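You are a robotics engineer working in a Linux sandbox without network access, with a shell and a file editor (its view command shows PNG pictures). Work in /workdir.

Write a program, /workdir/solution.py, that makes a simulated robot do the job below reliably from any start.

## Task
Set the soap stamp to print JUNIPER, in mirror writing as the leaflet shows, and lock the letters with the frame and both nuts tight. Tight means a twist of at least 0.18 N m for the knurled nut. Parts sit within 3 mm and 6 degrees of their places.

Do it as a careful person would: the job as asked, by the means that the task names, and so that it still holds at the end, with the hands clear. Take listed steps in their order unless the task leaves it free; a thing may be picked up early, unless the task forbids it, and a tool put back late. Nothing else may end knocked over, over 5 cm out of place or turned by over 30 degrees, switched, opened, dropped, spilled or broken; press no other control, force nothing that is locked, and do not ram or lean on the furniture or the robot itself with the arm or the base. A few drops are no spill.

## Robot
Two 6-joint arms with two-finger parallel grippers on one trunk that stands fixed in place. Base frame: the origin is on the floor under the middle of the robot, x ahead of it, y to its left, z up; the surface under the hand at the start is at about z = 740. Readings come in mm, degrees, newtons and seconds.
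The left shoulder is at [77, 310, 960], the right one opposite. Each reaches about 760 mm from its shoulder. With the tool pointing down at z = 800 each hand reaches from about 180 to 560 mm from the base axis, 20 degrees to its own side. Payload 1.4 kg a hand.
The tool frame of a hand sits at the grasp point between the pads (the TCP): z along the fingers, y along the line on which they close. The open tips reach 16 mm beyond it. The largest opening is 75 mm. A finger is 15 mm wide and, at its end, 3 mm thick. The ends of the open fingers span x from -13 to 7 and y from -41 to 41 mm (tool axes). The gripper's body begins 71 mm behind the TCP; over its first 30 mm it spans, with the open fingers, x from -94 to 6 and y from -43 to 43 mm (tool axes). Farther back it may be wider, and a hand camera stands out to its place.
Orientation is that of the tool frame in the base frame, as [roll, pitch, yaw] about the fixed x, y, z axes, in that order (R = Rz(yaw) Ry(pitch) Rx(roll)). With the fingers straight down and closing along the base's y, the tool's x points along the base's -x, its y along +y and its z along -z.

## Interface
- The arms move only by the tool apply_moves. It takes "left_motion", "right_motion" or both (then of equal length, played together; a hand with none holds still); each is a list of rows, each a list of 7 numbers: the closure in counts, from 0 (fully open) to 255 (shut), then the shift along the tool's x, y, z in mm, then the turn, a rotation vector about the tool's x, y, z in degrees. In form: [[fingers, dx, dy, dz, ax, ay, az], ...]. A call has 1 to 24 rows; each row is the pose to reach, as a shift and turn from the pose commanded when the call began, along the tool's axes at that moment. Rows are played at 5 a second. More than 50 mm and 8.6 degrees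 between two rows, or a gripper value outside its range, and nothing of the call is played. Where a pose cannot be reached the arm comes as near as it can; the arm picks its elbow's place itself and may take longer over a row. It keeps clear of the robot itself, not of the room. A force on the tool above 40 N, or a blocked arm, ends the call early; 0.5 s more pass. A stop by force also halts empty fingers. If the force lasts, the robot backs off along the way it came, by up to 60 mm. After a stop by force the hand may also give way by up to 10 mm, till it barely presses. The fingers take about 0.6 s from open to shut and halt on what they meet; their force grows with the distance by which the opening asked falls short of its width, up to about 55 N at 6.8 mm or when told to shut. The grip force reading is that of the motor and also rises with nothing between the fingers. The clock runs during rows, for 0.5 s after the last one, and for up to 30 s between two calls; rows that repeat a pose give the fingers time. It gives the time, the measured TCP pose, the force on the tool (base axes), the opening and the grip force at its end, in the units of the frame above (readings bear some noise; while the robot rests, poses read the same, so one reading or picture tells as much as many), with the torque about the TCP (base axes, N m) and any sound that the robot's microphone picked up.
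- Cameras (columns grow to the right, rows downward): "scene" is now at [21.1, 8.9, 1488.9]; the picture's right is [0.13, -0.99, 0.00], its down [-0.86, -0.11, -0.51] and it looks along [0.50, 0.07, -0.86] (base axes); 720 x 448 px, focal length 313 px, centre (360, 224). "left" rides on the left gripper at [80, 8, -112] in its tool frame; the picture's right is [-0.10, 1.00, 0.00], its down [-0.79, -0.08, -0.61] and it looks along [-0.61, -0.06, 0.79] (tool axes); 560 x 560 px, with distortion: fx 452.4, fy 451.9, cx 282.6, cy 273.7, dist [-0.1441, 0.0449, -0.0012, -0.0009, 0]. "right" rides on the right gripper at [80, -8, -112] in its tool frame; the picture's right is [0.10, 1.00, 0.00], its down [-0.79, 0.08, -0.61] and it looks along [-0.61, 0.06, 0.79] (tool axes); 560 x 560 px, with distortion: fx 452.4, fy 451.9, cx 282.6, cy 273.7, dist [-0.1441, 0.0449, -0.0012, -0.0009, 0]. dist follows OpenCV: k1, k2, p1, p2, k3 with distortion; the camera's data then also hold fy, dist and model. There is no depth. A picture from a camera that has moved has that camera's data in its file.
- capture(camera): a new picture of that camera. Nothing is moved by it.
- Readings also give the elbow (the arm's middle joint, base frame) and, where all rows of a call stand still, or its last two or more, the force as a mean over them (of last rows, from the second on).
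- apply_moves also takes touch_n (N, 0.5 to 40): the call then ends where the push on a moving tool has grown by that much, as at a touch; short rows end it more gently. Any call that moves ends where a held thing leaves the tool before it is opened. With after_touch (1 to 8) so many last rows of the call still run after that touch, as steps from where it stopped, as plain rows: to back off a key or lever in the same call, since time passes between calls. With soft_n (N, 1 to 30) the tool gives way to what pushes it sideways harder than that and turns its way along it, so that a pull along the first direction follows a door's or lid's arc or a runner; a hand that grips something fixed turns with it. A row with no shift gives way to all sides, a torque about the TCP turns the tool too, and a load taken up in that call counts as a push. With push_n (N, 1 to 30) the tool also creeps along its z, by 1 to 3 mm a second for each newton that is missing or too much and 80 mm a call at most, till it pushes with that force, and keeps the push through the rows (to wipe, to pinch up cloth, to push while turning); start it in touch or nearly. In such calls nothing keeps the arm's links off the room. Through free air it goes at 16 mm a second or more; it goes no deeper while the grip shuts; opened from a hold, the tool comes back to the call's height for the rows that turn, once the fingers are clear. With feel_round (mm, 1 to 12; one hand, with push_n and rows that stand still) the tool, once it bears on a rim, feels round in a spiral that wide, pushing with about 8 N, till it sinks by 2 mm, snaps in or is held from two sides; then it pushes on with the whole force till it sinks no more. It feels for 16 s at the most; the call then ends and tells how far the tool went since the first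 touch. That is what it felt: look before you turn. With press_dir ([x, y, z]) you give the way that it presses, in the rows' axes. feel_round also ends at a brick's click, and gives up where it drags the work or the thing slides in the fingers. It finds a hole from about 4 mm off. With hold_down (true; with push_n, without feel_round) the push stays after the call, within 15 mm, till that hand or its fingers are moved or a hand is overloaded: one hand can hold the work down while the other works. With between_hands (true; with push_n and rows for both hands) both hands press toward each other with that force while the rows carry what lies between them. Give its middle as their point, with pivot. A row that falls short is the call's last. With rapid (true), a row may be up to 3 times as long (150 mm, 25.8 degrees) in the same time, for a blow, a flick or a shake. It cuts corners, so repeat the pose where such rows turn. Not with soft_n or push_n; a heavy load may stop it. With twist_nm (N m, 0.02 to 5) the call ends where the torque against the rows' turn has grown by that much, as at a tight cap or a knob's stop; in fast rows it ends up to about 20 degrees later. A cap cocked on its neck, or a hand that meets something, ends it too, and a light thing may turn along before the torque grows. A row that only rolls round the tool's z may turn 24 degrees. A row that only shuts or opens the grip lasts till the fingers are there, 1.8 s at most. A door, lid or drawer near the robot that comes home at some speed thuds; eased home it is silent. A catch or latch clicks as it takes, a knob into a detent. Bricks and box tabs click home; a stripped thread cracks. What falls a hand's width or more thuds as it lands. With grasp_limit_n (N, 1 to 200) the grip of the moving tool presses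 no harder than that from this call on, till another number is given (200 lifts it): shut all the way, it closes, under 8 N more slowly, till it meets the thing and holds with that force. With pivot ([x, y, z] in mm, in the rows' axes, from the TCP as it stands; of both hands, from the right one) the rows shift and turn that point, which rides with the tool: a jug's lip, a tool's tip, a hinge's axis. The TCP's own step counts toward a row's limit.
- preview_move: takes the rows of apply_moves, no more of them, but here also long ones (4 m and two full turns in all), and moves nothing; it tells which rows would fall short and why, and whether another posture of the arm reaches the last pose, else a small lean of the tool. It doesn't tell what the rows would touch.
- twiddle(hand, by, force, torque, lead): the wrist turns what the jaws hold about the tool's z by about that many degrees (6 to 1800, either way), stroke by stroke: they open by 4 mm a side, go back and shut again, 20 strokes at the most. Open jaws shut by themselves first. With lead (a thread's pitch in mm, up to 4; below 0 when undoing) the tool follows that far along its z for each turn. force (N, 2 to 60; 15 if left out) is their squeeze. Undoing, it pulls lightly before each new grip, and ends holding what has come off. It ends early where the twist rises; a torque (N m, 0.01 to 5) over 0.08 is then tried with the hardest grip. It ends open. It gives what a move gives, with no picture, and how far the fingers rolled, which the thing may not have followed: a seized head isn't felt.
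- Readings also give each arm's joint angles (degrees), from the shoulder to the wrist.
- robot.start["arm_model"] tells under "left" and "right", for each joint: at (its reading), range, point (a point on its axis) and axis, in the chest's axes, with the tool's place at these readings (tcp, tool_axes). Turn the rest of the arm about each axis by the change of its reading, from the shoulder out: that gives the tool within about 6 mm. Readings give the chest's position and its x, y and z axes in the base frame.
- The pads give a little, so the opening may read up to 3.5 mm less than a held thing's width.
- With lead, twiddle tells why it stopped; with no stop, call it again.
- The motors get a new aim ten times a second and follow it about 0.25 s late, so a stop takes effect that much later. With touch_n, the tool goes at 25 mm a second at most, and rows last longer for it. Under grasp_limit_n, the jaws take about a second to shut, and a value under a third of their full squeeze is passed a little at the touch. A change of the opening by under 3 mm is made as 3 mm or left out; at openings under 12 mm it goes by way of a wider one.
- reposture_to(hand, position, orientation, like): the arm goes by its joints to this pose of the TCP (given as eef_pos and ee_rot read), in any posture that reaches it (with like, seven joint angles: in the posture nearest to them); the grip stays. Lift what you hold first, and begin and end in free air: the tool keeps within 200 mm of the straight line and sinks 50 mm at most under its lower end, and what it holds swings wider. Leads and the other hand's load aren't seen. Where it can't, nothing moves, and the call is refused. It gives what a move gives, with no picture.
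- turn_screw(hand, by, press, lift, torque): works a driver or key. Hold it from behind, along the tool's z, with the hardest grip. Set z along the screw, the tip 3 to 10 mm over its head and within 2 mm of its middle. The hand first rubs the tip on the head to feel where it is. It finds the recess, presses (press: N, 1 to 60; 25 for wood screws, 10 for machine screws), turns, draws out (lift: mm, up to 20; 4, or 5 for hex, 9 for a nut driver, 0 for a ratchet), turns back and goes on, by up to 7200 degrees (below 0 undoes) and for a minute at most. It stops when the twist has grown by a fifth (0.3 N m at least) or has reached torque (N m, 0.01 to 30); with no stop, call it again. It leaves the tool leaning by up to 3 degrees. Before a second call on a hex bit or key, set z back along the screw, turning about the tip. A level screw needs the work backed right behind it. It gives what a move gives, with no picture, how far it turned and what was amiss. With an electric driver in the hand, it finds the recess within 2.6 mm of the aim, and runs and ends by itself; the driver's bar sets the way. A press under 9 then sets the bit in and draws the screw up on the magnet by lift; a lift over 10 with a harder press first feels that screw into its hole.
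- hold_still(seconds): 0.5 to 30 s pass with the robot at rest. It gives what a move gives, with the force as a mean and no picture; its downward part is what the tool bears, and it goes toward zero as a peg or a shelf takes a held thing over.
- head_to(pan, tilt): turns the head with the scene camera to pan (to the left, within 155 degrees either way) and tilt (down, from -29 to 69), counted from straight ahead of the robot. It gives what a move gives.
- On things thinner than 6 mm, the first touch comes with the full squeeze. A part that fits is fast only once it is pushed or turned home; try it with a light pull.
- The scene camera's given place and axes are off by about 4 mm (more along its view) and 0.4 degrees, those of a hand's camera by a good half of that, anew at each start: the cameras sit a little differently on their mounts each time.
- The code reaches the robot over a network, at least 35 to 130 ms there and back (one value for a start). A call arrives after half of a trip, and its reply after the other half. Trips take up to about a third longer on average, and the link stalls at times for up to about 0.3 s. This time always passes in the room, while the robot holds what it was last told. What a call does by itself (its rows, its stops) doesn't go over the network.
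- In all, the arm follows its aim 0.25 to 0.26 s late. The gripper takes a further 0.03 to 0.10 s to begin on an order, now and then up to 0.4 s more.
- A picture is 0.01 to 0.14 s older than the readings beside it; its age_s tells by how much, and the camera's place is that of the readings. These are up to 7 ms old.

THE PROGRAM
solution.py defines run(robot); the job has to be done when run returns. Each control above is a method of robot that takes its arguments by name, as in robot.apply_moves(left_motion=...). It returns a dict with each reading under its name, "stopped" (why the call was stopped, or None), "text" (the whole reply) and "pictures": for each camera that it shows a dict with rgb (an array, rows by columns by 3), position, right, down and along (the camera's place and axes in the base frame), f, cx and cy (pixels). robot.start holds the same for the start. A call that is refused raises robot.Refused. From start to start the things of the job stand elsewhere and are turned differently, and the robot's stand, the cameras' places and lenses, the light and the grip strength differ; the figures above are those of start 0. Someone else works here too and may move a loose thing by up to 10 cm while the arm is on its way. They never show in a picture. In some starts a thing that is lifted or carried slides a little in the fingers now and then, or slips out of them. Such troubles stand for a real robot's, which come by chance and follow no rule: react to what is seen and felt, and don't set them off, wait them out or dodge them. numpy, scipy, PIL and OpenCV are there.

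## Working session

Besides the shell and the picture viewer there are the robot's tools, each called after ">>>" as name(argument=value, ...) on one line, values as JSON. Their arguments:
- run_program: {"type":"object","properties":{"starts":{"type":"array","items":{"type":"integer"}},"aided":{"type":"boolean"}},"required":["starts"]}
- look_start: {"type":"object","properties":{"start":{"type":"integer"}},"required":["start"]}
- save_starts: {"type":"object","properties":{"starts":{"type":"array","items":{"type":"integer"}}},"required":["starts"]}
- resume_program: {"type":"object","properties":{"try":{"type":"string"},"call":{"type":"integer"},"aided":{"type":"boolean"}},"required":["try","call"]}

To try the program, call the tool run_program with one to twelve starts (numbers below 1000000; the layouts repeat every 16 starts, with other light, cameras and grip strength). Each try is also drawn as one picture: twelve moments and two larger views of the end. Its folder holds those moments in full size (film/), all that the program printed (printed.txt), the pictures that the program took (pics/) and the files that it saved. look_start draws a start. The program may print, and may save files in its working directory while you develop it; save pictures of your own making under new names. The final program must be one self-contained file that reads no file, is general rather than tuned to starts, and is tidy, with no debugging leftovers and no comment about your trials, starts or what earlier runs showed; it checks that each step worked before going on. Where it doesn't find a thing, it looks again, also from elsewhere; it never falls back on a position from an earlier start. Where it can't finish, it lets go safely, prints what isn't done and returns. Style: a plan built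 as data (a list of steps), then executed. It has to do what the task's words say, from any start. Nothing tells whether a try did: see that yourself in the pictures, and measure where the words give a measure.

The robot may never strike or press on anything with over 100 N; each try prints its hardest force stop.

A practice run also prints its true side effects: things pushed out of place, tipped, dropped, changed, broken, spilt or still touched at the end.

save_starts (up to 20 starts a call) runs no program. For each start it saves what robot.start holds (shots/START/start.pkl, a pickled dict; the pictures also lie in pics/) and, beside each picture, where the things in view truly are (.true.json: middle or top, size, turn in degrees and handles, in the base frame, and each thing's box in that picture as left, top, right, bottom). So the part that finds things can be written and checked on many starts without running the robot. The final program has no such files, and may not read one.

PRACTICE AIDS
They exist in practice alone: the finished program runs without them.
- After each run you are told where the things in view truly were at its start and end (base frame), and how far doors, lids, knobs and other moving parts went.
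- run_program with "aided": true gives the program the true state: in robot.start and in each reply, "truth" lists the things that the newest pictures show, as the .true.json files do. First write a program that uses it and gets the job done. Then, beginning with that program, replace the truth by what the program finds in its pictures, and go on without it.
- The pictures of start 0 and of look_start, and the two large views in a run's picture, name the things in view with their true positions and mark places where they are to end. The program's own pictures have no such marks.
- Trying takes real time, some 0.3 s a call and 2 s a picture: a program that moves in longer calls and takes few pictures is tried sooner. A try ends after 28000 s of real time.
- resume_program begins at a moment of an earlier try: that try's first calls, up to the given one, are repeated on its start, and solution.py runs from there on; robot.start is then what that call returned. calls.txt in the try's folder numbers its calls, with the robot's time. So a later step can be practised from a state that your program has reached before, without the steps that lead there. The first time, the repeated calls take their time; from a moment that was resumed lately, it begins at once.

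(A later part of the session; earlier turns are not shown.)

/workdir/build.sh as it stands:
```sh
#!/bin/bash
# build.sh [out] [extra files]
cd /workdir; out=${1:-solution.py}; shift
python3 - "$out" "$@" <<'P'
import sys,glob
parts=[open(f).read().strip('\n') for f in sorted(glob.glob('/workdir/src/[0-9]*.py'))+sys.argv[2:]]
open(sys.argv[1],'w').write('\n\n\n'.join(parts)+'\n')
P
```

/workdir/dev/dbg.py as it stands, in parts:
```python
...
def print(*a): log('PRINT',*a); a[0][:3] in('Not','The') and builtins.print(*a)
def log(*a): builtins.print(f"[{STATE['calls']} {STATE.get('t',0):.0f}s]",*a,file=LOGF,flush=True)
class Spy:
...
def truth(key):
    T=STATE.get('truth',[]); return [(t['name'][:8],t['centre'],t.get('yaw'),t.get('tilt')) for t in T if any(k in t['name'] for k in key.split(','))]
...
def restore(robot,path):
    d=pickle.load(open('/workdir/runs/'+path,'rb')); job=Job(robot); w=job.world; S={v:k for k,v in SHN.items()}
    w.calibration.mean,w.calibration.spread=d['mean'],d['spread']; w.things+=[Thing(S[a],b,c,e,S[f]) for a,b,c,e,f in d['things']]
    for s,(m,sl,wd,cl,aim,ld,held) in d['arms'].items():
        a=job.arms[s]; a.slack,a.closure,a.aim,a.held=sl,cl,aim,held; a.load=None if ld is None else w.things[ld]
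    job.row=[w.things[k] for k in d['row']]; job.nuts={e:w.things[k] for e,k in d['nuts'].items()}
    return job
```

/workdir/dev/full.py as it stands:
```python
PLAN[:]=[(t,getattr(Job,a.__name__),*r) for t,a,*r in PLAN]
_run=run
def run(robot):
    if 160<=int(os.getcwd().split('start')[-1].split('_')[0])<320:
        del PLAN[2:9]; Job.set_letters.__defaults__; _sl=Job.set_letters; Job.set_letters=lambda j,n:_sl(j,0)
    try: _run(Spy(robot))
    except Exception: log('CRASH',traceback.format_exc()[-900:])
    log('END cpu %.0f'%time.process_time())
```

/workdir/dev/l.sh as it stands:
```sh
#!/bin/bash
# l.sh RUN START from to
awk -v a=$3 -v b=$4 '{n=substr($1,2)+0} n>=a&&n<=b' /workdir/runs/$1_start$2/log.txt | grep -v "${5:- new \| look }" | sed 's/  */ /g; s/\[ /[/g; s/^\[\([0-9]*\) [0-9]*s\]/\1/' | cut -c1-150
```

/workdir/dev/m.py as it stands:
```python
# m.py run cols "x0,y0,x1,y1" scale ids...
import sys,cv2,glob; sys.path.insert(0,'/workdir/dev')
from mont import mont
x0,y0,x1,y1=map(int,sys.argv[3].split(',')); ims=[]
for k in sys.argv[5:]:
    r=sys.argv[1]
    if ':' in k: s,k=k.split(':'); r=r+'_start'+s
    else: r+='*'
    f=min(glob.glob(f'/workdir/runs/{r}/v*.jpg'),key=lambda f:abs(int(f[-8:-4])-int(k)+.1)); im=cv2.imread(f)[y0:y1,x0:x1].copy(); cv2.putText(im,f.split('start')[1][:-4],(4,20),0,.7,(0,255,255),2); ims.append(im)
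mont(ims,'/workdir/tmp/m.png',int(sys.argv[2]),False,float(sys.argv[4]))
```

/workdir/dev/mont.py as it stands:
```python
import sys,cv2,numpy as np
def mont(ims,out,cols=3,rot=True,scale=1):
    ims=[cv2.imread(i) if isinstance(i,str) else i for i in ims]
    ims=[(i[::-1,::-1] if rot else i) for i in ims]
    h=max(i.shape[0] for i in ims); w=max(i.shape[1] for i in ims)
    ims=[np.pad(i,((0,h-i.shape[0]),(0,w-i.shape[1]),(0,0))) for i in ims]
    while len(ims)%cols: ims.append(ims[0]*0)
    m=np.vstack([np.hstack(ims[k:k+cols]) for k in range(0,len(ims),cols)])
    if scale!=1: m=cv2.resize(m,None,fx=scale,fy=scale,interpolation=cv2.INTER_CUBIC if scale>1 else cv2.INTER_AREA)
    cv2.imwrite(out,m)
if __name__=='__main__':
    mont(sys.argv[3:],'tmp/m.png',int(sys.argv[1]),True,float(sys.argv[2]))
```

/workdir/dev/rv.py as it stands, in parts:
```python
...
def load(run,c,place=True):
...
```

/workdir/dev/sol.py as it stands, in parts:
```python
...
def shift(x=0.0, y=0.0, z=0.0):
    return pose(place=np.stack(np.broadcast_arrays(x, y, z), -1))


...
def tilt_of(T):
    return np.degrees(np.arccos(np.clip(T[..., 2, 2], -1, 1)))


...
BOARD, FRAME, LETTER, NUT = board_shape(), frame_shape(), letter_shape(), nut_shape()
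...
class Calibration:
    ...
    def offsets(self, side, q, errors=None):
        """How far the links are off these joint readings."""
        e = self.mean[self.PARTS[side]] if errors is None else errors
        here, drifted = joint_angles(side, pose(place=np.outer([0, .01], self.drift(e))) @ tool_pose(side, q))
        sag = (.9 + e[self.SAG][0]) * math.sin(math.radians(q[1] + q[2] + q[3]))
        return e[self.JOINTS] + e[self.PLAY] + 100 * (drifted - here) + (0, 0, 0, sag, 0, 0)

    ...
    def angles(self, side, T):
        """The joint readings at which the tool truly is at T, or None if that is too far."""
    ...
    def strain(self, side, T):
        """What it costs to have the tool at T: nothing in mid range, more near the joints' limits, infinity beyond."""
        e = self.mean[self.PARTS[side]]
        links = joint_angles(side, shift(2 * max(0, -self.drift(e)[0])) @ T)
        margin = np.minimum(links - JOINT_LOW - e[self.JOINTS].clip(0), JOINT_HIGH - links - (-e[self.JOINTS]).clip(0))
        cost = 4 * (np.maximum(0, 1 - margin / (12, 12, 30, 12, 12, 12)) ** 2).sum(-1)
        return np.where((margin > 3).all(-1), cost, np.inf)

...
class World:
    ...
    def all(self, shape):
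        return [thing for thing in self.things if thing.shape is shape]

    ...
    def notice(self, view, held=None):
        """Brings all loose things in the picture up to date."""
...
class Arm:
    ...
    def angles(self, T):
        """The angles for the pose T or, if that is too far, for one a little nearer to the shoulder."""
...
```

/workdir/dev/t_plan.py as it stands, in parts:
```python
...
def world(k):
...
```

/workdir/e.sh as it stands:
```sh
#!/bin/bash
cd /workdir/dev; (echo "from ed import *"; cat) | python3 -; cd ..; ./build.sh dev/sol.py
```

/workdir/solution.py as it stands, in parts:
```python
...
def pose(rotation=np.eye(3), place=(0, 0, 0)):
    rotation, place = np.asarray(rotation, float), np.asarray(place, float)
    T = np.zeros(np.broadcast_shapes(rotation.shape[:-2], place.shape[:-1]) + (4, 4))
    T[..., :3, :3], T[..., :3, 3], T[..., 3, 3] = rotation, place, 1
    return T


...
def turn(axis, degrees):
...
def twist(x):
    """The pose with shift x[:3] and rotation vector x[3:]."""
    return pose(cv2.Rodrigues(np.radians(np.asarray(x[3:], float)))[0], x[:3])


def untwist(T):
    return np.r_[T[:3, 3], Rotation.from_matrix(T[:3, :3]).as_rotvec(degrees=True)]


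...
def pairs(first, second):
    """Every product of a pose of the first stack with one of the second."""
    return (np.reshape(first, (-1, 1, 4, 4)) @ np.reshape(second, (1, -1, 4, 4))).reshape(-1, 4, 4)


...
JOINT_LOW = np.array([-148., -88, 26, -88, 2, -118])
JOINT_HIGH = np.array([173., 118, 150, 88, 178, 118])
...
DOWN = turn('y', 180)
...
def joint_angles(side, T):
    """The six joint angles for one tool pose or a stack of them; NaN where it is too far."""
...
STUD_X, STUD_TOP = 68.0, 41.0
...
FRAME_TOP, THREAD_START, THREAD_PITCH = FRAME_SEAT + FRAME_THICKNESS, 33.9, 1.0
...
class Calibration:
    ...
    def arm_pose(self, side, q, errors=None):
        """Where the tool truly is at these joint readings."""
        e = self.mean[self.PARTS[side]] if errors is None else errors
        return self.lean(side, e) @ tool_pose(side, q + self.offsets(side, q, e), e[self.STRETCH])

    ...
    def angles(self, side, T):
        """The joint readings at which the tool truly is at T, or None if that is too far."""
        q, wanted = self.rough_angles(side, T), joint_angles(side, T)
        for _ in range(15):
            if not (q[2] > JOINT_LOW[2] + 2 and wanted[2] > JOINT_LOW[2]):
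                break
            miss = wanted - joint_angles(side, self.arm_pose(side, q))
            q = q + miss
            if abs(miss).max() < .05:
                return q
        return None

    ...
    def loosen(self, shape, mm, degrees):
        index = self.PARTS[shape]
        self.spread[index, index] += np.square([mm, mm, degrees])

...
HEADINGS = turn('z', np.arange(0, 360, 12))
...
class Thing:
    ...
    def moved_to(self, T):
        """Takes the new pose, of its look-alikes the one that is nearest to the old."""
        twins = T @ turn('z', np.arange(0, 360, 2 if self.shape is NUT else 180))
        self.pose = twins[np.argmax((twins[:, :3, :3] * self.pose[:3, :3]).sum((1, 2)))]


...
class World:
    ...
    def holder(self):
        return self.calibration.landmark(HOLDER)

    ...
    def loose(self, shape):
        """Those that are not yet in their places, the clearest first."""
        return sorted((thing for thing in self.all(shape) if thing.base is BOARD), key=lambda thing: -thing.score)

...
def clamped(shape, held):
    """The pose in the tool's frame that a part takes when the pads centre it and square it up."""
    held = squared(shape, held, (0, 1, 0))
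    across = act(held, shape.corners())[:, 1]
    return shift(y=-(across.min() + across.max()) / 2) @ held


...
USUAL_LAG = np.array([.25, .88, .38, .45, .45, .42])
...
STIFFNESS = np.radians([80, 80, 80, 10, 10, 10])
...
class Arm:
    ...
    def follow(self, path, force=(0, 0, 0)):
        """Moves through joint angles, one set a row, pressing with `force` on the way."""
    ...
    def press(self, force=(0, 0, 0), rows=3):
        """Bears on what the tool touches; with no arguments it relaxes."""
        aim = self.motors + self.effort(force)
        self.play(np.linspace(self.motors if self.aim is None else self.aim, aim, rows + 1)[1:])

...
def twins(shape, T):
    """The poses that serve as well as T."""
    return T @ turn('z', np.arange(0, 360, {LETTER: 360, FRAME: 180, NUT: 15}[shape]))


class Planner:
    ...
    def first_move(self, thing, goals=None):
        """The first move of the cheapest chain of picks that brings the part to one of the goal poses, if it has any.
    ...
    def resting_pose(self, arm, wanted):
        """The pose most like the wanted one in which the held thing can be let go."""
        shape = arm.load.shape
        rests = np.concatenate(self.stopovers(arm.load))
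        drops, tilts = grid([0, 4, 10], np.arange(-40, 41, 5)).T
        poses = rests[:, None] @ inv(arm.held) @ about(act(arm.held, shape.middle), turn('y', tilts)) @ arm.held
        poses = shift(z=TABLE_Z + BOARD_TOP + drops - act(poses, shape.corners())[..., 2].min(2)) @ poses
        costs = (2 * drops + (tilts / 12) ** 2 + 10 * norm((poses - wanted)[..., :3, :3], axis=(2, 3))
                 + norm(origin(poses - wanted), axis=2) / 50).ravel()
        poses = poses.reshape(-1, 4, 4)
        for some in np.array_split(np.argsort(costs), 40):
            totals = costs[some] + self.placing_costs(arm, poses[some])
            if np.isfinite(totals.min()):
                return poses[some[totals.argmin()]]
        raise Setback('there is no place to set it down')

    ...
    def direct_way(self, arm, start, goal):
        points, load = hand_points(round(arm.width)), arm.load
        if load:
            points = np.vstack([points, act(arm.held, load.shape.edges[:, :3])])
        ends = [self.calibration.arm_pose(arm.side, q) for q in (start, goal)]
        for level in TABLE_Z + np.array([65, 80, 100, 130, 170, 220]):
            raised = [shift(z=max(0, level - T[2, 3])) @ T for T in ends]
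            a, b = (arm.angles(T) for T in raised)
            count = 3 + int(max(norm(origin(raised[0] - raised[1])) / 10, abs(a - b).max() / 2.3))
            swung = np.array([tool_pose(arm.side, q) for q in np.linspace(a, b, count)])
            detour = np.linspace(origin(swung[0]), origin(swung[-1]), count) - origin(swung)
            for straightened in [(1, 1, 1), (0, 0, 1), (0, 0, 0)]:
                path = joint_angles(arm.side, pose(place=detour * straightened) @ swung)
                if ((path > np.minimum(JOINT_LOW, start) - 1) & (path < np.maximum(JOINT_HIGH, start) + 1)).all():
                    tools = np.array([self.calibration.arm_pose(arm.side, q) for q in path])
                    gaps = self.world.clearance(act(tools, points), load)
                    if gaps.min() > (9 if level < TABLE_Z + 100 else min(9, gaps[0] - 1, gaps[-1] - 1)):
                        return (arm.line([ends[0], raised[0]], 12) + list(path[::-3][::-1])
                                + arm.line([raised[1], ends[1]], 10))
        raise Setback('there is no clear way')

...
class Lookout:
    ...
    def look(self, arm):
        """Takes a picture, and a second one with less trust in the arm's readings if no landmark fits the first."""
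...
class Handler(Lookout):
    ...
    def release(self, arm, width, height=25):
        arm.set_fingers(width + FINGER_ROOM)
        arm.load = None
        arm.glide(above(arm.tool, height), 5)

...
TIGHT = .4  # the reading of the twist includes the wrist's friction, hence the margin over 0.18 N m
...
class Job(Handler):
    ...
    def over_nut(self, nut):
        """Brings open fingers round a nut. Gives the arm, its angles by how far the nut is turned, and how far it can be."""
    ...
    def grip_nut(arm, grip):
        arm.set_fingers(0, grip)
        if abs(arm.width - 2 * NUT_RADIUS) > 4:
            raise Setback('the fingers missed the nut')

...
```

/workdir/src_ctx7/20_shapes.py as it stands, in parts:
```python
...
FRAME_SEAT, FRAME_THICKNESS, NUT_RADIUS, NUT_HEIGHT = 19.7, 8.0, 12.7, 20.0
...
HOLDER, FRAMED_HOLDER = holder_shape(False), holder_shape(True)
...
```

View /workdir/tmp/m.png

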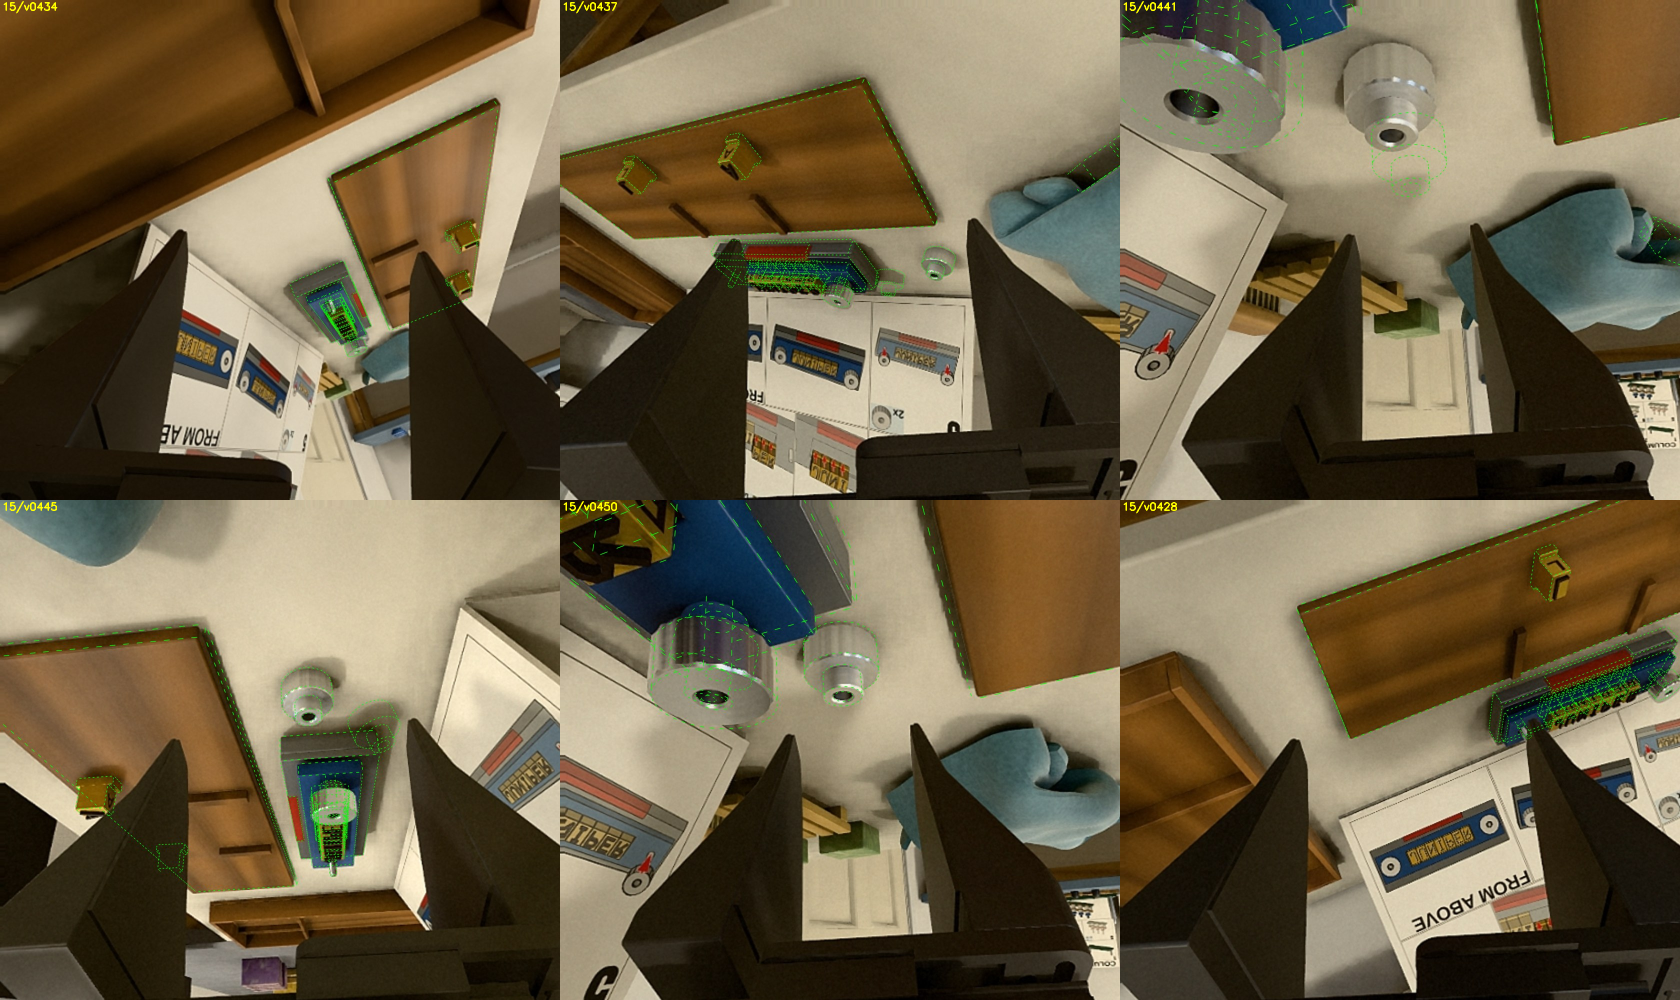

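```bash
cd /workdir && grep -n "def move" -A6 src_ctx6/70_planning.py; grep -n "starts" src_ctx6/70_planning.py; grep -h "pick nut\|set down" runs/027_start3/log.txt runs/027_start9/log.txt  runs/027_start12/log.txt| grep -A1 "pick nut" | cut -c1-190; dev/l.sh 027 3 476 535
```

```text
135:        def move(onward):
136-            n, arm, row, column = np.unravel_index(np.argmin(first + onward), first.shape)
137-            grasp, self.chosen = inv(thing.pose) @ starts[n] @ grasps.tools[row, column], (thing.shape, arm, row, column)
138-            return Move(list(SIDES)[arm], grasp, grasps.widths[row]), (arm, row, column)
139-
140-        direct = (first + last).min()
141-        if np.isinf(first.min() + last.min()) or (thing.shape is FRAME and np.isinf(direct)):
128:        grasps, starts = GRASPS[thing.shape], twins(thing.shape, thing.pose)
129:        first = self.grasp_costs(thing, starts)
137:            grasp, self.chosen = inv(thing.pose) @ starts[n] @ grasps.tools[row, column], (thing.shape, arm, row, column)
[388 822s] pick nut [442.1  53.1 759.2] tilt 0 left blind 0.0 [ 0.  0. 12.] 25.4 lean 0 direct
[480 1049s] pick nut [476.4 380.3 750.7] tilt 161 left blind 0.1 [-0.   0.   9.5] 25.4 lean 19 [418.  151.  760.5 -69.3 -69.3 -69.3]
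[487 1066s] pick nut [479.5 377.  746.6] tilt 169 left blind 0.0 [-0.   0.   9.5] 25.4 lean 19 [459.1 266.4 760.5 -90.7 -52.4 -90.7]
[504 1103s] pick nut [475.3 379.8 748. ] tilt 180 left blind 1.1 [-0.  -0.   9.5] 25.4 lean 38 [417.9 151.  760.5 -69.3  69.3  69.3]
[518 1134s]   set down [417.2 163.  772.2] tilt 90 False true:  d[-14.8  27.   13.2] z759 yaw105.0 tilt57
[522 1147s] pick nut [433.4 141.  760.5] tilt 50 left blind 0.0 [ 0.  0. 12.] 25.4 lean 20 direct
[530 1168s] pick nut [432.  139.5 761.2] tilt 59 left blind 0.0 [-0.  0. 12.] 25.4 lean 21 direct
[226 508s]   set down [467.   42.  760.4] tilt 0 True true:u d[-0.   5.   0.4] z760 yaw30.0 tilt0
--
[439 912s] pick nut [482.3  83.2 759.3] tilt 0 left blind 0.0 [ 0. -0. 15.] 25.4 lean 30 direct
[550 1173s] pick nut [409.6 -82.1 747.9] tilt 180 left blind 0.0 [ 0.  -0.   9.5] 25.4 lean 38 [461.3  51.3 760.5 -46.7  80.9  46.7]
[564 1213s]   set down [467.3  61.5 761.1] tilt 90 False true:  d[4.3 4.5 1.1] z760 yaw148.0 tilt90
[567 1219s] pick nut [466.8  61.6 759.8] tilt 87 left blind 0.8 [ 0. -0. 15.] 25.4 lean 35 [ 467.2   61.6  747.8   -0.    -0.  -150. ]
[581 1249s]   set down [465.6  59.7 759.9] tilt 0 True true:  d[2.6 1.7 1.9] z758 yaw97.0 tilt0
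[581 1249s] pick nut [465.6  59.7 759.9] tilt 0 right blind 1.1 [-0.  0. 15.] 25.4 lean 38 direct
[59 157s]   set down [270.4  65.5 760.3] tilt 0 True true:u d[2.4 3.5 0.3] z760 yaw89.0 tilt0
--
[293 588s] pick nut [ 365.1 -159.1  751.2] tilt 0 right blind 0.0 [ 0.  0. 12.] 25.4 lean 0 direct
[386 826s] pick nut [382.8 145.  752.6] tilt 90 left blind 0.0 [ 0.  0. 12.] 25.4 lean 0 [265.1  73.5 760.5  46.7  80.9 -46.7]
[400 858s]   set down [267.7  65.2 760.3] tilt 90 True true:  d[2.7 0.2 0.3] z760 yaw29.0 tilt90
[400 858s] pick nut [267.7  65.2 760.3] tilt 90 right blind 1.8 [ 0.  0. 15.] 25.4 lean 45 direct
480 nut offset -0.4 true: d[-0.3 4. 1.8] z778 yaw107.0 tilt0
480 RUN DOWN -1 [('type hol', [554.0, 163.0, 760.0], -94.0, 0)]
480 pick nut [476.4 380.3 750.7] tilt 161 left blind 0.1 [-0. 0. 9.5] 25.4 lean 19 [418. 151. 760.5 -69.3 -69.3 -69.3]
487 PICK FAILED 74.9
487 pick nut [479.5 377. 746.6] tilt 169 left blind 0.0 [-0. 0. 9.5] 25.4 lean 19 [459.1 266.4 760.5 -90.7 -52.4 -90.7]
492 apply_moves None {'left hand out of reach, approached as far as the arm can': 'row 5 (row 5: joint 4 at its end (1 is at the shoulder); short by 6
492 SETBACK the left arm stopped: left hand out of reach, approached as far as the arm can
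492 PRINT start the second nut: the left arm stopped: left hand out of reach, approached as far as the arm can
494 apply_moves None {'left hand out of reach, approached as far as the arm can': 'row 9 (row 9: joint 4 at its end (1 is at the shoulder); short by 7
494 SETBACK the left arm stopped: left hand out of reach, approached as far as the arm can
494 PRINT start the second nut: the left arm stopped: left hand out of reach, approached as far as the arm can
504 pick nut [475.3 379.8 748. ] tilt 180 left blind 1.1 [-0. -0. 9.5] 25.4 lean 38 [417.9 151. 760.5 -69.3 69.3 69.3]
511 picked 24.8
514 in hand 0.57 [21.9 -141.1 70.8 -20.9 -105.5 -21.4] slip [-0.1 -0.6 0.5] true: d[-0.4 3.1 0.4] z807 yaw-39.0 tilt107
518 lost nut [417.2 163. 772.2]
518 set down [417.2 163. 772.2] tilt 90 False true: d[-14.8 27. 13.2] z759 yaw105.0 tilt57
522 pick nut [433.4 141. 760.5] tilt 50 left blind 0.0 [0. 0. 12.] 25.4 lean 20 direct
530 PICK FAILED 74.9
530 pick nut [432. 139.5 761.2] tilt 59 left blind 0.0 [-0. 0. 12.] 25.4 lean 21 direct
```

```bash
cd /workdir && grep -h "out of reach" runs/027_start3/log.txt | head -4 | cut -c1-400; sed -n 486,497p runs/027_start3/calls.txt | cut -c1-300; cat src/10_geometry.py | sed -n 75,141p; python3 dev/m.py 027 3 0,0,1120,1000 .5 3:484 3:487 3:500 3:504 3:508 3:522
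```

```text
[492 1082s]    apply_moves None {'left hand out of reach, approached as far as the arm can': 'row 5 (row 5: joint 4 at its end (1 is at the shoulder); short by 6.0 mm and 3.0 degrees)'}
[492 1082s] SETBACK the left arm stopped: left hand out of reach, approached as far as the arm can
[492 1082s] PRINT start the second nut: the left arm stopped: left hand out of reach, approached as far as the arm can
[494 1086s]    apply_moves None {'left hand out of reach, approached as far as the arm can': 'row 9 (row 9: joint 4 at its end (1 is at the shoulder); short by 7.0 mm and 0.0 degrees)'}
486 1065.9 s apply_moves
487 1066.0 s capture
488 1075.1 s apply_moves
489 1076.5 s apply_moves
490 1077.9 s apply_moves
491 1077.9 s capture
492 1082.2 s apply_moves
493 1083.1 s reposture_to
494 1085.5 s apply_moves
495 1086.3 s reposture_to
496 1087.4 s apply_moves
497 1091.5 s apply_moves

def tilt_of(T):
    return np.degrees(np.arccos(np.clip(T[..., 2, 2], -1, 1)))


def swing(a, b):
    """The least rotation that takes direction a to direction b."""
    return pose(Rotation.align_vectors([b], [a])[0].as_matrix())


def pairs(first, second):
    """Every product of a pose of the first stack with one of the second."""
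    return (np.reshape(first, (-1, 1, 4, 4)) @ np.reshape(second, (1, -1, 4, 4))).reshape(-1, 4, 4)


def grid(*axes):
    return np.stack(np.meshgrid(*axes, indexing='ij'), -1).reshape(-1, len(axes)).astype(float)


# -------------------------------------------------------------------------------------------------- kinematics

SIDES = {'left': 1, 'right': -1}
JOINT_LOW = np.array([-148., -88, 26, -88, 2, -118])
JOINT_HIGH = np.array([173., 118, 150, 88, 178, 118])
UPPER_ARM, FOREARM, ELBOW_BEND = 264.0, math.hypot(245, 60), math.degrees(math.atan2(60, 245))
SHOULDER_OFFSET, WRIST_LINK, WRIST_TO_TOOL = 20.0, 74.0, np.array([44, 0, 166.3])
DOWN = turn('y', 180)
CAMERA_MOUNT = {'left': twist([79.5, 8, -112.1, -28.44, -31.35, 91.78]),
                'right': twist([79.5, -8, -112.3, -30.55, -27.69, 81.11])}


def shoulder(side):
    return np.array([60., 300 * SIDES[side], 960])


def tool_pose(side, q, stretch=(0, 0)):
    s = SIDES[side]
    upper, fore, wrist = np.radians([q[1], q[1] + q[2] - ELBOW_BEND, q[1] + q[2] + q[3]])
    lengths, angles = np.array([UPPER_ARM + stretch[0], FOREARM + stretch[1], WRIST_LINK]), [upper, fore, wrist]
    return (shift(*shoulder(side)) @ turn('z', -s * q[0])
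            @ shift(SHOULDER_OFFSET + lengths @ np.sin(angles), 0, lengths @ np.cos(angles))
            @ turn('y', q[1] + q[2] + q[3] - 180) @ turn('x', s * (q[4] - 90)) @ turn('z', s * q[5])
            @ DOWN @ shift(*WRIST_TO_TOOL))


def jacobian(side, q, point):
    """How a point that rides with the tool shifts for each degree of each joint."""
    moves = [tool_pose(side, q + step) @ inv(tool_pose(side, q)) for step in np.eye(6) * .01]
    return 100 * (act(np.array(moves), point) - point).T


def joint_angles(side, T):
    """The six joint angles for one tool pose or a stack of them; NaN where it is too far."""
    s = SIDES[side]
    wrist = act(T, -WRIST_TO_TOOL) - shoulder(side)
    heading = np.arctan2(wrist[..., 1], wrist[..., 0])
    M = turn('z', -np.degrees(heading)) @ T @ DOWN
    pitch = np.arctan2(M[..., 0, 2], M[..., 2, 2])
    out = np.hypot(wrist[..., 0], wrist[..., 1]) - SHOULDER_OFFSET + WRIST_LINK * np.sin(pitch)
    up = wrist[..., 2] + WRIST_LINK * np.cos(pitch)
    cosine = (out ** 2 + up ** 2 - UPPER_ARM ** 2 - FOREARM ** 2) / (2 * UPPER_ARM * FOREARM)
    elbow = np.arccos(np.where(abs(cosine) <= 1, cosine, np.nan))
    lift = np.arctan2(out, up) - np.arctan2(FOREARM * np.sin(elbow), UPPER_ARM + FOREARM * np.cos(elbow))
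    elbow = elbow + math.radians(ELBOW_BEND)
    return np.degrees(np.stack([-s * heading, lift, elbow, pitch + np.pi - lift - elbow,
                                np.pi / 2 - s * np.arcsin(np.clip(M[..., 1, 2], -1, 1)),
                                s * np.arctan2(M[..., 1, 0], M[..., 1, 1])], -1))
```

View /workdir/tmp/m.png

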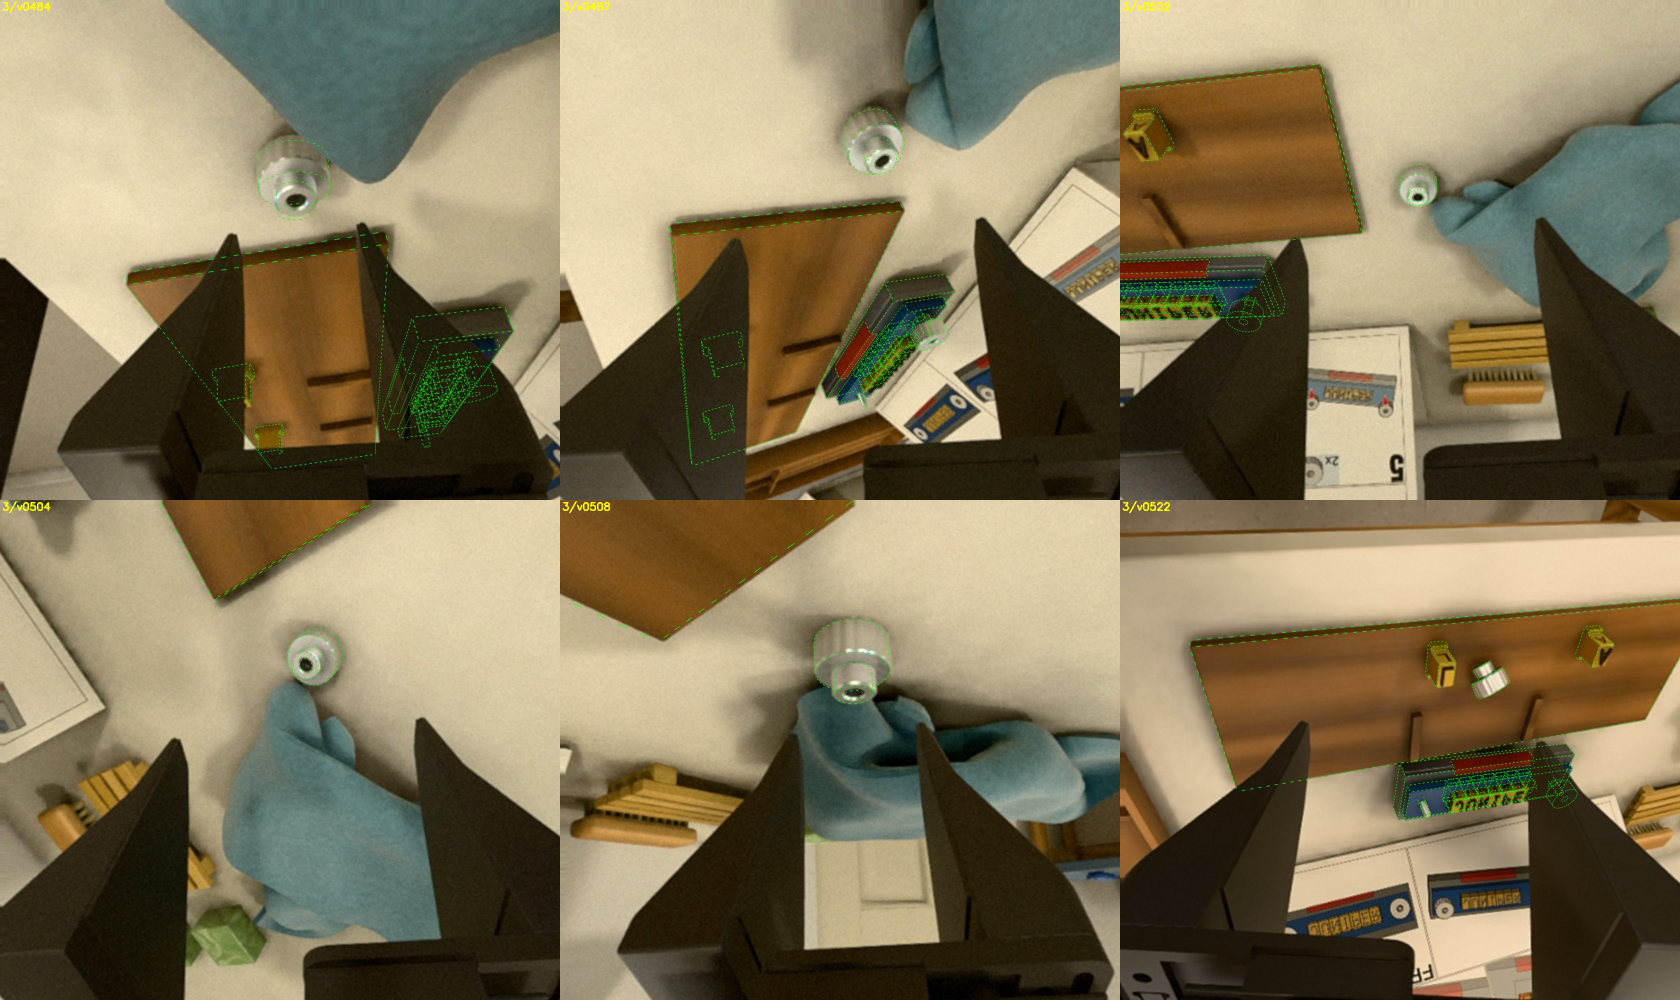

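```bash
cd /workdir/dev && cat > /tmp/a.py <<'E'
import sys; sys.path.insert(0,'/workdir/dev')
from rv import *
w,v,d=load('027_start3',491)
print(d['arms']['left'][:5]); c=w.calibration
print(c.mean[:26]); q=d['shot'][2]; print(q,c.offsets('left',q), c.strain('left',d['tool']))
for z in (0,-10,-20,-30): print(c.angles('left',shift(z=z)@d['tool']))
import pickle
s=pickle.load(open('/workdir/shots/3/start.pkl','rb')); print([j['range'] for j in s['arm_model']['left']['joints']] if 'joints' in s['arm_model']['left'] else s['arm_model']['left'])
print([(t.centre,tilt_of(t.pose)) for t in w.all(NUT)]); w.notice(v); print([(t.centre,tilt_of(t.pose)) for t in w.all(NUT)])
E
python3 /tmp/a.py
```

```text
(array([ -2.21,  70.18,  42.81,  80.95, 101.22, -31.56]), array([ 0.97,  1.  ,  1.  , -1.  , -1.  ,  0.74]), 37.8, 127.84000000000002, array([ -1.94,  70.77,  43.84,  79.88, 101.29, -31.06]))
[-0.61  0.29  0.26  1.64 -0.52 -2.6  -0.85 -1.46 -0.09 -0.05 -0.24 -0.15  1.27 -1.    1.51  1.07  2.76 -0.01 -0.   -0.23  0.09 -0.03 -0.02 -0.02 -0.06  0.03]
[ -2.36  70.13  42.79  81.02 101.28 -31.58] [-0.32  2.78 -4.78  3.97 -0.63 -2.38] inf
[ -2.36  70.13  42.79  81.01 101.28 -31.58]
[ -2.36  70.9   43.57  79.47 101.28 -31.59]
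[ -2.36  71.76  44.16  78.02 101.28 -31.59]
[ -2.36  72.71  44.56  76.66 101.28 -31.59]
{'at': [-39.2, 4.37, 0.0, 104.62, 71.02, 90.2, -39.06], 'range': [[-148.0, 173.0], [-88.0, 118.0], [0.0, 0.0], [2.0, 175.0], [-88.0, 88.0], [2.0, 178.0], [-118.0, 118.0]], 'point': [[60.0, 300.0, -40.9], [75.5, 312.6, 0.0], [75.5, 312.6, 0.0], [91.1, 325.3, 263.2], [285.7, 484.1, 240.3], [316.3, 509.1, 166.3], [285.6, 484.2, 131.0]], 'axis': [[0.0, 0.0, -1.0], [-0.6321, 0.7749, 0.0], [0.0, 0.0, 0.0], [-0.6321, 0.7749, 0.0], [-0.6321, 0.7749, 0.0], [0.7749, 0.6321, -0.0001], [0.0022, -0.0026, 1.0]], 'slides': [False, False, False, False, False, False, False], 'tcp': [241.3, 484.4, 0.1], 'tool_axes': [[-1.0, -0.0025, 0.0022], [-0.0025, 1.0, 0.0026], [-0.0022, 0.0026, -1.0]]}
[(array([478.5 , 376.62, 746.57]), np.float64(168.9217845138473)), (array([557.63, 233.46, 779.78]), np.float64(0.0))]
[(array([474.78, 379.27, 748.02]), np.float64(179.97249700905863)), (array([557.63, 233.46, 779.78]), np.float64(0.0))]
```

```bash
cd /workdir && ./e.sh <<'E'
rep('''def swing(a, b):''','''def nearest(poses, T):
    """The one of these poses that is turned most nearly as T is."""
    return poses[(poses[:, :3, :3] * T[:3, :3]).sum((1, 2)).argmax()]


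def swing(a, b):''')
rep('''        twins = T @ turn('z', np.arange(0, 360, 2 if self.shape is NUT else 180))
        self.pose = twins[np.argmax((twins[:, :3, :3] * self.pose[:3, :3]).sum((1, 2)))]
''','''        self.pose = nearest(T @ turn('z', np.arange(0, 360, 2 if self.shape is NUT else 180)), self.pose)
''')
rep('''first.shape)
            grasp, self.chosen =''','''first.shape)
            thing.pose = nearest(twins(thing.shape, thing.pose), starts[n])
            grasp, self.chosen =''')
rep("np.arange(-40, 41, 5)).T","np.arange(-90, 91, 5)).T")
rep("np.array_split(np.argsort(costs), 40)","np.array_split(np.argsort(costs), 80)")
rep('''            if not (q[2] > JOINT_LOW[2] + 2 and wanted[2] > JOINT_LOW[2]):
                break
            miss = wanted - joint_angles(side, self.arm_pose(side, q))
            q = q + miss
            if abs(miss).max() < .05:
                return q
''','''            if not (q[2] > JOINT_LOW[2] + 2 and wanted[2] > JOINT_LOW[2]):
                break
            miss = wanted - joint_angles(side, self.arm_pose(side, q))
            q = q + miss
            if abs(miss).max() < .05:
                return q if max(q[3], wanted[3]) < JOINT_HIGH[3] - 1 else None
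''')
rep('''            for straightened in [(1, 1, 1), (0, 0, 1), (0, 0, 0)]:
                path = joint_angles(arm.side, pose(place=detour * straightened) @ swung)
                if ((path > np.minimum(JOINT_LOW, start) - 1) & (path < np.maximum(JOINT_HIGH, start) + 1)).all():
''','''            low, high = np.min([JOINT_LOW + 5, a, b], 0) - .5, np.max([JOINT_HIGH - 5, a, b], 0) + .5
            for straightened in [(1, 1, 1), (0, 0, 1), (0, 0, 0)]:
                path = joint_angles(arm.side, pose(place=detour * straightened) @ swung)
                if ((path > low) & (path < high)).all():
''')
E
grep -n "NUT" src/20_shapes.py; grep -h "RUN DOWN 1" runs/027_start{9,12,14,4}/log.txt | cut -c1-40; cat > dev/tq.py <<'E'
def run(robot):
    robot=Spy(robot); st=int(os.getcwd().split('start')[-1].split('_')[0]); 
    import re
    c=[int(l[1:].split()[0]) for l in open(f'/workdir/runs/027_start{st}/log.txt') if 'RUN DOWN 1' in l][0]
    job=restore(robot,f'027_start{st}/s{c:04d}.pkl'); job.holder_goal=job.world.holder
    def stroke(arm,turned,span,step,stop):
        out=[]
        for angle in np.arange(step,span,step):
            q=turned(angle); way=(q-turned(angle-step))/step
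            arm.follow([q],(0,0,-1.5 if stop else 0)); net=STIFFNESS@((q-arm.q)*way); fr=STIFFNESS@(USUAL_LAG*abs(way))
            out.append((arm.moment[2],net,fr))
            if stop and net>stop: break
        for k,n in enumerate(['read','net ','fric']): log(n,' '.join('%3d'%round(100*x[k]) for x in out))
        return stop and net>stop
    def tr(arm): job.look(arm); log([(n,y) for n,c,y,t in truth('holder,nut')])
    try:
      for end,stop in [(1,.05),(-1,.25),(1,.25),(-1,.25),(1,.6)]:
        arm,turned,span=job.over_nut(job.nuts[end]); log('NUT',end,arm.side,span,arm.q)
        if stop==.05:
            stroke(arm,turned,span,5,0); arm.follow([turned(a) for a in np.arange(span,-1,-7.5)])
        tr(arm); job.grip_nut(arm,200); stroke(arm,turned,min(span,100),2.5,stop); arm.press(); job.release(arm,2*NUT_RADIUS); job.calibration.loosen(HOLDER,5,5); tr(arm)
    except Exception: log('CRASH',traceback.format_exc()[-900:])
E
./build.sh solution.py dev/dbg.py dev/tq.py
```

```text
111:FRAME_SEAT, FRAME_THICKNESS, NUT_RADIUS, NUT_HEIGHT = 19.7, 8.0, 12.7, 20.0
185:    shape.posts += [(0, 8.3, NUT_HEIGHT, NUT_RADIUS), (0, 0, 8.3, 6.4)]
186:    for z, radius in [(NUT_HEIGHT, NUT_RADIUS), (8.3, NUT_RADIUS), (8.3, 6.4), (0, 6.4), (0, 3.25), (NUT_HEIGHT, 3.25)]:
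189:    for z, rim, s in [(NUT_HEIGHT, NUT_HEIGHT, 1), (0, 8.3, -1)]:
193:        shape.paint('grey', spoke * NUT_RADIUS + grid([0], [0], [11, 17]), spoke * 15)
195:        shape.paint('ribs', spoke * NUT_RADIUS + grid([0], [0], [12.5, 16]), spoke * 36)
199:BOARD, FRAME, LETTER, NUT = board_shape(), frame_shape(), letter_shape(), nut_shape()
[734 1555s] RUN DOWN 1 [('type hol', [59
[502 1106s] RUN DOWN 1 [('type hol', [42
[433 951s] RUN DOWN 1 [('type hol', [512
[467 1039s] RUN DOWN 1 [('type hol', [52
```

>>> resume_program(try="027_start9", call=734, aided=true)

```text
start 9: the program ran to its end; ended at 1693 s after 83 calls; force stops 0; side effects: none; picture: runs/028_start9/film.png
truly, at the start (base frame, mm): type holder middle [635.0, 62.0, 760.0], turned -88.0 degrees; letter j type block middle [432.0, 100.0, 752.0], turned -94.0 degrees; letter u type block middle [579.0, -88.0, 756.0], turned -63.0 degrees; letter n type block middle [514.0, 274.0, 752.0], turned -3.0 degrees; letter i type block middle [452.0, -132.0, 760.0], turned -173.0 degrees; letter p type block middle [469.0, 204.0, 760.0], turned -90.0 degrees; letter e type block middle [563.0, 218.0, 760.0], turned 41.0 degrees; letter r type block middle [424.0, 23.0, 746.0], turned 170.0 degrees; locking frame middle [536.0, 40.0, 759.0], turned -90.0 degrees; knurled nut middle [485.0, 80.0, 758.0], turned -19.0 degrees; knurled nut middle [407.0, -85.0, 750.0], turned -68.0 degrees; letter l type block middle [469.0, -1.0, 760.0], turned -90.0 degrees; type board middle [505.0, 40.0, 747.0], turned -90.0 degrees; letter a type block middle [469.0, 122.0, 760.0], turned -90.0 degrees; face cloth middle [561.0, 390.0, 760.0], its own corners [[648.0, 425.0, 772.0],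 [572.0, 350.0, 742.0], [636.0, 347.0, 747.0], [445.0, 487.0, 750.0]], 28% lying open; gift tray middle [615.0, -320.0, 754.0], turned -90.0 degrees
truly, at the end (base frame, mm): type holder middle [593.0, 62.0, 760.0], turned -86.0 degrees; letter j type block middle [595.0, 25.0, 766.0], turned -86.0 degrees; letter u type block middle [594.0, 37.0, 766.0], turned -86.0 degrees; letter n type block middle [593.0, 49.0, 766.0], turned 94.0 degrees; letter i type block middle [593.0, 61.0, 766.0], turned 94.0 degrees; letter p type block middle [592.0, 73.0, 766.0], turned -86.0 degrees; letter e type block middle [591.0, 85.0, 766.0], turned -86.0 degrees; letter r type block middle [590.0, 99.0, 766.0], turned -87.0 degrees; locking frame middle [592.0, 62.0, 764.0], turned -86.0 degrees; knurled nut middle [588.0, 130.0, 778.0], turned -67.0 degrees; knurled nut middle [597.0, -5.0, 778.0], turned 91.0 degrees; type board middle [501.0, 39.0, 747.0], turned -89.0 degrees; letter l type block middle [466.0, -2.0, 760.0], turned -89.0 degrees; leaflet middle [778.0, 40.0, 873.0], turned -90.0 degrees; letter a type block middle [464.0, 121.0, 760.0], turned -89.0 degrees; gift tray middle [615.0, -320.0, 754.0], turned -90.0 degrees
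```

>>> resume_program(try="027_start12", call=502, aided=true)

```text
start 12: the program ran to its end; ended at 1276 s after 114 calls; force stops 0; side effects: none; picture: runs/029_start12/film.png
truly, at the start (base frame, mm): type holder middle [424.0, 14.0, 760.0], turned 85.0 degrees; letter j type block middle [283.0, 244.0, 756.0], turned -147.0 degrees; letter u type block middle [232.0, -55.0, 752.0], turned -30.0 degrees; letter n type block middle [311.0, -118.0, 760.0], turned 171.0 degrees; letter i type block middle [378.0, -116.0, 752.0], turned -97.0 degrees; letter p type block middle [229.0, 166.0, 746.0], turned 125.0 degrees; letter e type block middle [269.0, -42.0, 760.0], turned -90.0 degrees; letter r type block middle [212.0, 77.0, 751.0], turned 93.0 degrees; locking frame middle [336.0, 40.0, 759.0], turned -90.0 degrees; knurled nut middle [379.0, 142.0, 752.0], turned 87.0 degrees; knurled nut middle [361.0, -161.0, 750.0], turned 52.0 degrees; face cloth middle [361.0, 390.0, 760.0], its own corners [[448.0, 425.0, 772.0], [372.0, 350.0, 742.0], [436.0, 347.0, 747.0], [245.0, 487.0, 750.0]], 28% lying open; gift tray middle [415.0, -320.0, 754.0], turned -90.0 degrees; letter l type block middle [269.0, -1.0, 760.0], turned -90.0 degrees; type board middle [305.0, 40.0, 747.0], turned -90.0 degrees; guest soap middle [506.0, 455.0, 752.0], turned -87.0 degrees
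truly, at the end (base frame, mm): type holder middle [424.0, 14.0, 760.0], turned 85.0 degrees; letter j type block middle [427.0, 51.0, 766.0], turned 85.0 degrees; letter u type block middle [426.0, 39.0, 766.0], turned 85.0 degrees; letter n type block middle [425.0, 27.0, 766.0], turned 85.0 degrees; letter i type block middle [424.0, 15.0, 766.0], turned -95.0 degrees; letter p type block middle [423.0, 3.0, 766.0], turned 85.0 degrees; letter e type block middle [422.0, -9.0, 766.0], turned 85.0 degrees; letter r type block middle [421.0, -21.0, 766.0], turned 85.0 degrees; locking frame middle [425.0, 15.0, 764.0], turned -95.0 degrees; knurled nut middle [430.0, 82.0, 778.0], turned 67.0 degrees; knurled nut middle [418.0, -53.0, 778.0], turned -178.0 degrees; type board middle [305.0, 40.0, 747.0], turned -90.0 degrees; leaflet middle [580.0, 39.0, 873.0], turned -91.0 degrees; letter a type block middle [269.0, 122.0, 760.0], turned -90.0 degrees; letter l type block middle [269.0, -1.0, 760.0], turned -90.0 degrees; slatted soap dish middle [512.0, 343.0, 749.0], turned -90.0 degrees
```

```bash
cd /workdir; ls runs | tail -3; for r in runs/028* runs/029*; do grep -v " look " $r/log.txt | cut -d']' -f2- | cut -c1-200; done
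```

```text
027_start9
028_start9
029_start12
 NUT 1 right 90.0 [ 22.1  65.9  51.3  29.2  55.9 -41.4]
 read   8   5  11   6   7  13   8  10  10   7   9  14   3   8   2   8   8
 net  -21  42  36 136  70  30  31  21  14   7  12  -4  16  50  36  76 143
 fric 167 134 111  92  77  63  51  39  27  22  34  45  57  71  85 102 123
 [('type hol', -86.0), ('knurled ', -58.0), ('knurled ', 103.0)]
 read  15
 net   31
 fric 177
 [('type hol', -86.0), ('knurled ', -58.0), ('knurled ', 101.0)]
 NUT -1 left 135.0 [ 25.1  72.6  35.2  63.7 126.   74.9]
 [('type hol', -86.0), ('knurled ', -58.0), ('knurled ', 101.0)]
 read  22  17
 net  -222  54
 fric 305 247
 [('type hol', -86.0), ('knurled ', -63.0), ('knurled ', 101.0)]
 NUT 1 right 90.0 [ 22.1  66.   51.5  28.9  55.9 -41.4]
 [('type hol', -86.0), ('knurled ', -63.0), ('knurled ', 101.0)]
 read  11  15  19
 net  -66  14 160
 fric 180 160 143
 [('type hol', -86.0), ('knurled ', -63.0), ('knurled ', 94.0)]
 NUT -1 left 135.0 [ 25.1  72.6  34.8  63.8 125.9  74.6]
 [('type hol', -86.0), ('knurled ', -63.0), ('knurled ', 94.0)]
 read   1  13
 net   24 207
 fric 308 248
 [('type hol', -86.0), ('knurled ', -67.0), ('knurled ', 94.0)]
 NUT 1 right 90.0 [ 22.2  66.   50.8  29.6  56.  -41.3]
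 [('type hol', -86.0), ('knurled ', -67.0), ('knurled ', 94.0)]
 read  17  13
 net  -106  82
 fric 178 158
 [('type hol', -86.0), ('knurled ', -67.0), ('knurled ', 91.0)]
 NUT 1 left 180.0 [ 24.1  42.4  89.7  48.1  88.5 101.5]
 read   6   2   6   6   9   4   5   4   4   4   5   6   0   1   5   3   6   7   7   1   3   5  10   5   6   4   7   4   5   4   6   5   4   8  -2
 net   18  15   8  34  32  42   3  48  23  18  53  23  18  29   7  21  17   2  10   5   1  -2  -5  -2   6   2 -12 -24  11  -6 -19  10 -13   1  -7
 fric  41  42  42  43  43  43  43  42  41  40  39  37  35  33  30  28  25  22  18  15  11  12  15  19  22  25  28  31  33  35  37  39  40  41  42
 [('type hol', 85.0), ('knurled ', 103.0), ('knurled ', -170.0)]
 read  18
 net   10
 fric  41
 [('type hol', 85.0), ('knurled ', 99.0), ('knurled ', -170.0)]
 NUT -1 right 180.0 [ 40.6  44.6  85.8  46.8  88.  -78.6]
 [('type hol', 85.0), ('knurled ', 99.0), ('knurled ', -170.0)]
 read   7
 net   38
 fric  42
 [('type hol', 85.0), ('knurled ', 99.0), ('knurled ', -172.0)]
 NUT 1 left 180.0 [ 24.2  42.4  89.6  48.3  88.7 101.7]
 [('type hol', 85.0), ('knurled ', 99.0), ('knurled ', -172.0)]
 read  14
 net   58
 fric  41
 [('type hol', 85.0), ('knurled ', 98.0), ('knurled ', -172.0)]
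 NUT -1 right 180.0 [ 40.6  44.5  85.3  47.4  88.2 -78.9]
 [('type hol', 85.0), ('knurled ', 98.0), ('knurled ', -172.0)]
 read  15  11  22
 net   17  20  28
 fric  42  42  42
 [('type hol', 85.0), ('knurled ', 98.0), ('knurled ', -178.0)]
 NUT 1 left 180.0 [24.4 43.8 87.2 49.4 88.7 94.2]
 [('type hol', 85.0), ('knurled ', 98.0), ('knurled ', -178.0)]
 read  19  20  18  18  11  17  19  17  16  20  31  20  25
 net   23  31  60  51  51  31  43  46  42  49  32  50  61
 fric  42  42  42  43  43  43  43  43  43  43  43  42  42
 [('type hol', 85.0), ('knurled ', 67.0), ('knurled ', -178.0)]
```

```bash
cd /workdir && ./e.sh <<'E'
rep("NUT: np.r_[turn('y', [0, 180]), HEADINGS @ turn('y', 90)]}","NUT: np.r_[turn('y', [0, 180]), pairs(HEADINGS, turn('y', [55, 90]))]}")
rep("TIGHT = .4  #","TIGHT = .46  #")
rep('''            twist_before, strained = 0, 0
''','''            twists, strained = [0, 0], 0
''')
rep('''                if min(twist_before, arm.moment[2]) >= twist_nm or arm.moment[2] > 2 * TIGHT:
''','''                twists.append(arm.moment[2])
                if np.mean(twists[-3:]) >= twist_nm or min(twists[-2:]) > 1.3 * TIGHT:
''')
rep('''                twist_before, strained = arm.moment[2], strained + (arm.moment[2] > TIGHT / 2)
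                if strained == 7:
''','''                strained += twists[-1] > .65 * TIGHT
                if strained == 7:
''')
rep('till it resists with that twist twice running.','till it keeps resisting with that twist.')
E
./build.sh solution.py dev/dbg.py dev/full.py; cd dev; cat > /tmp/a.py <<'E'
import sys; sys.path.insert(0,'/workdir/dev')
from rv import *
w,v,d=load('027_start15',450); w.notice(v); J=d['job']; t=w.loose(NUT)[0]; print(t.centre)
goals=w.holder@twins(NUT, shift(STUD_X, 0, THREAD_START))
for k in range(3):
    t.pose=t.pose@turn('z',47); m=J.planner.first_move(t,goals)
    class A: pass
    a=A(); a.side=m.side; a.load=t; a.width=24; a.held=clamped(NUT,inv(m.grasp)); t0=time.time()
    print(untwist(m.stopover),untwist(J.planner.resting_pose(a,m.stopover)),time.time()-t0)
E
python3 /tmp/a.py
```

```text
[457.81 343.1  748.33]
[358.69 345.98 760.5   69.28 -69.28  69.28] [358.69 345.8  763.78  76.58 -76.58  64.26] 0.14333724975585938
[358.69 345.98 760.5   69.28  69.28 -69.28] [358.69 345.8  763.78  76.58  76.58 -64.26] 0.13950753211975098
[358.69 345.98 760.5   69.28 -69.28  69.28] [358.69 345.8  763.78  76.58 -76.58  64.26] 0.17474007606506348
```

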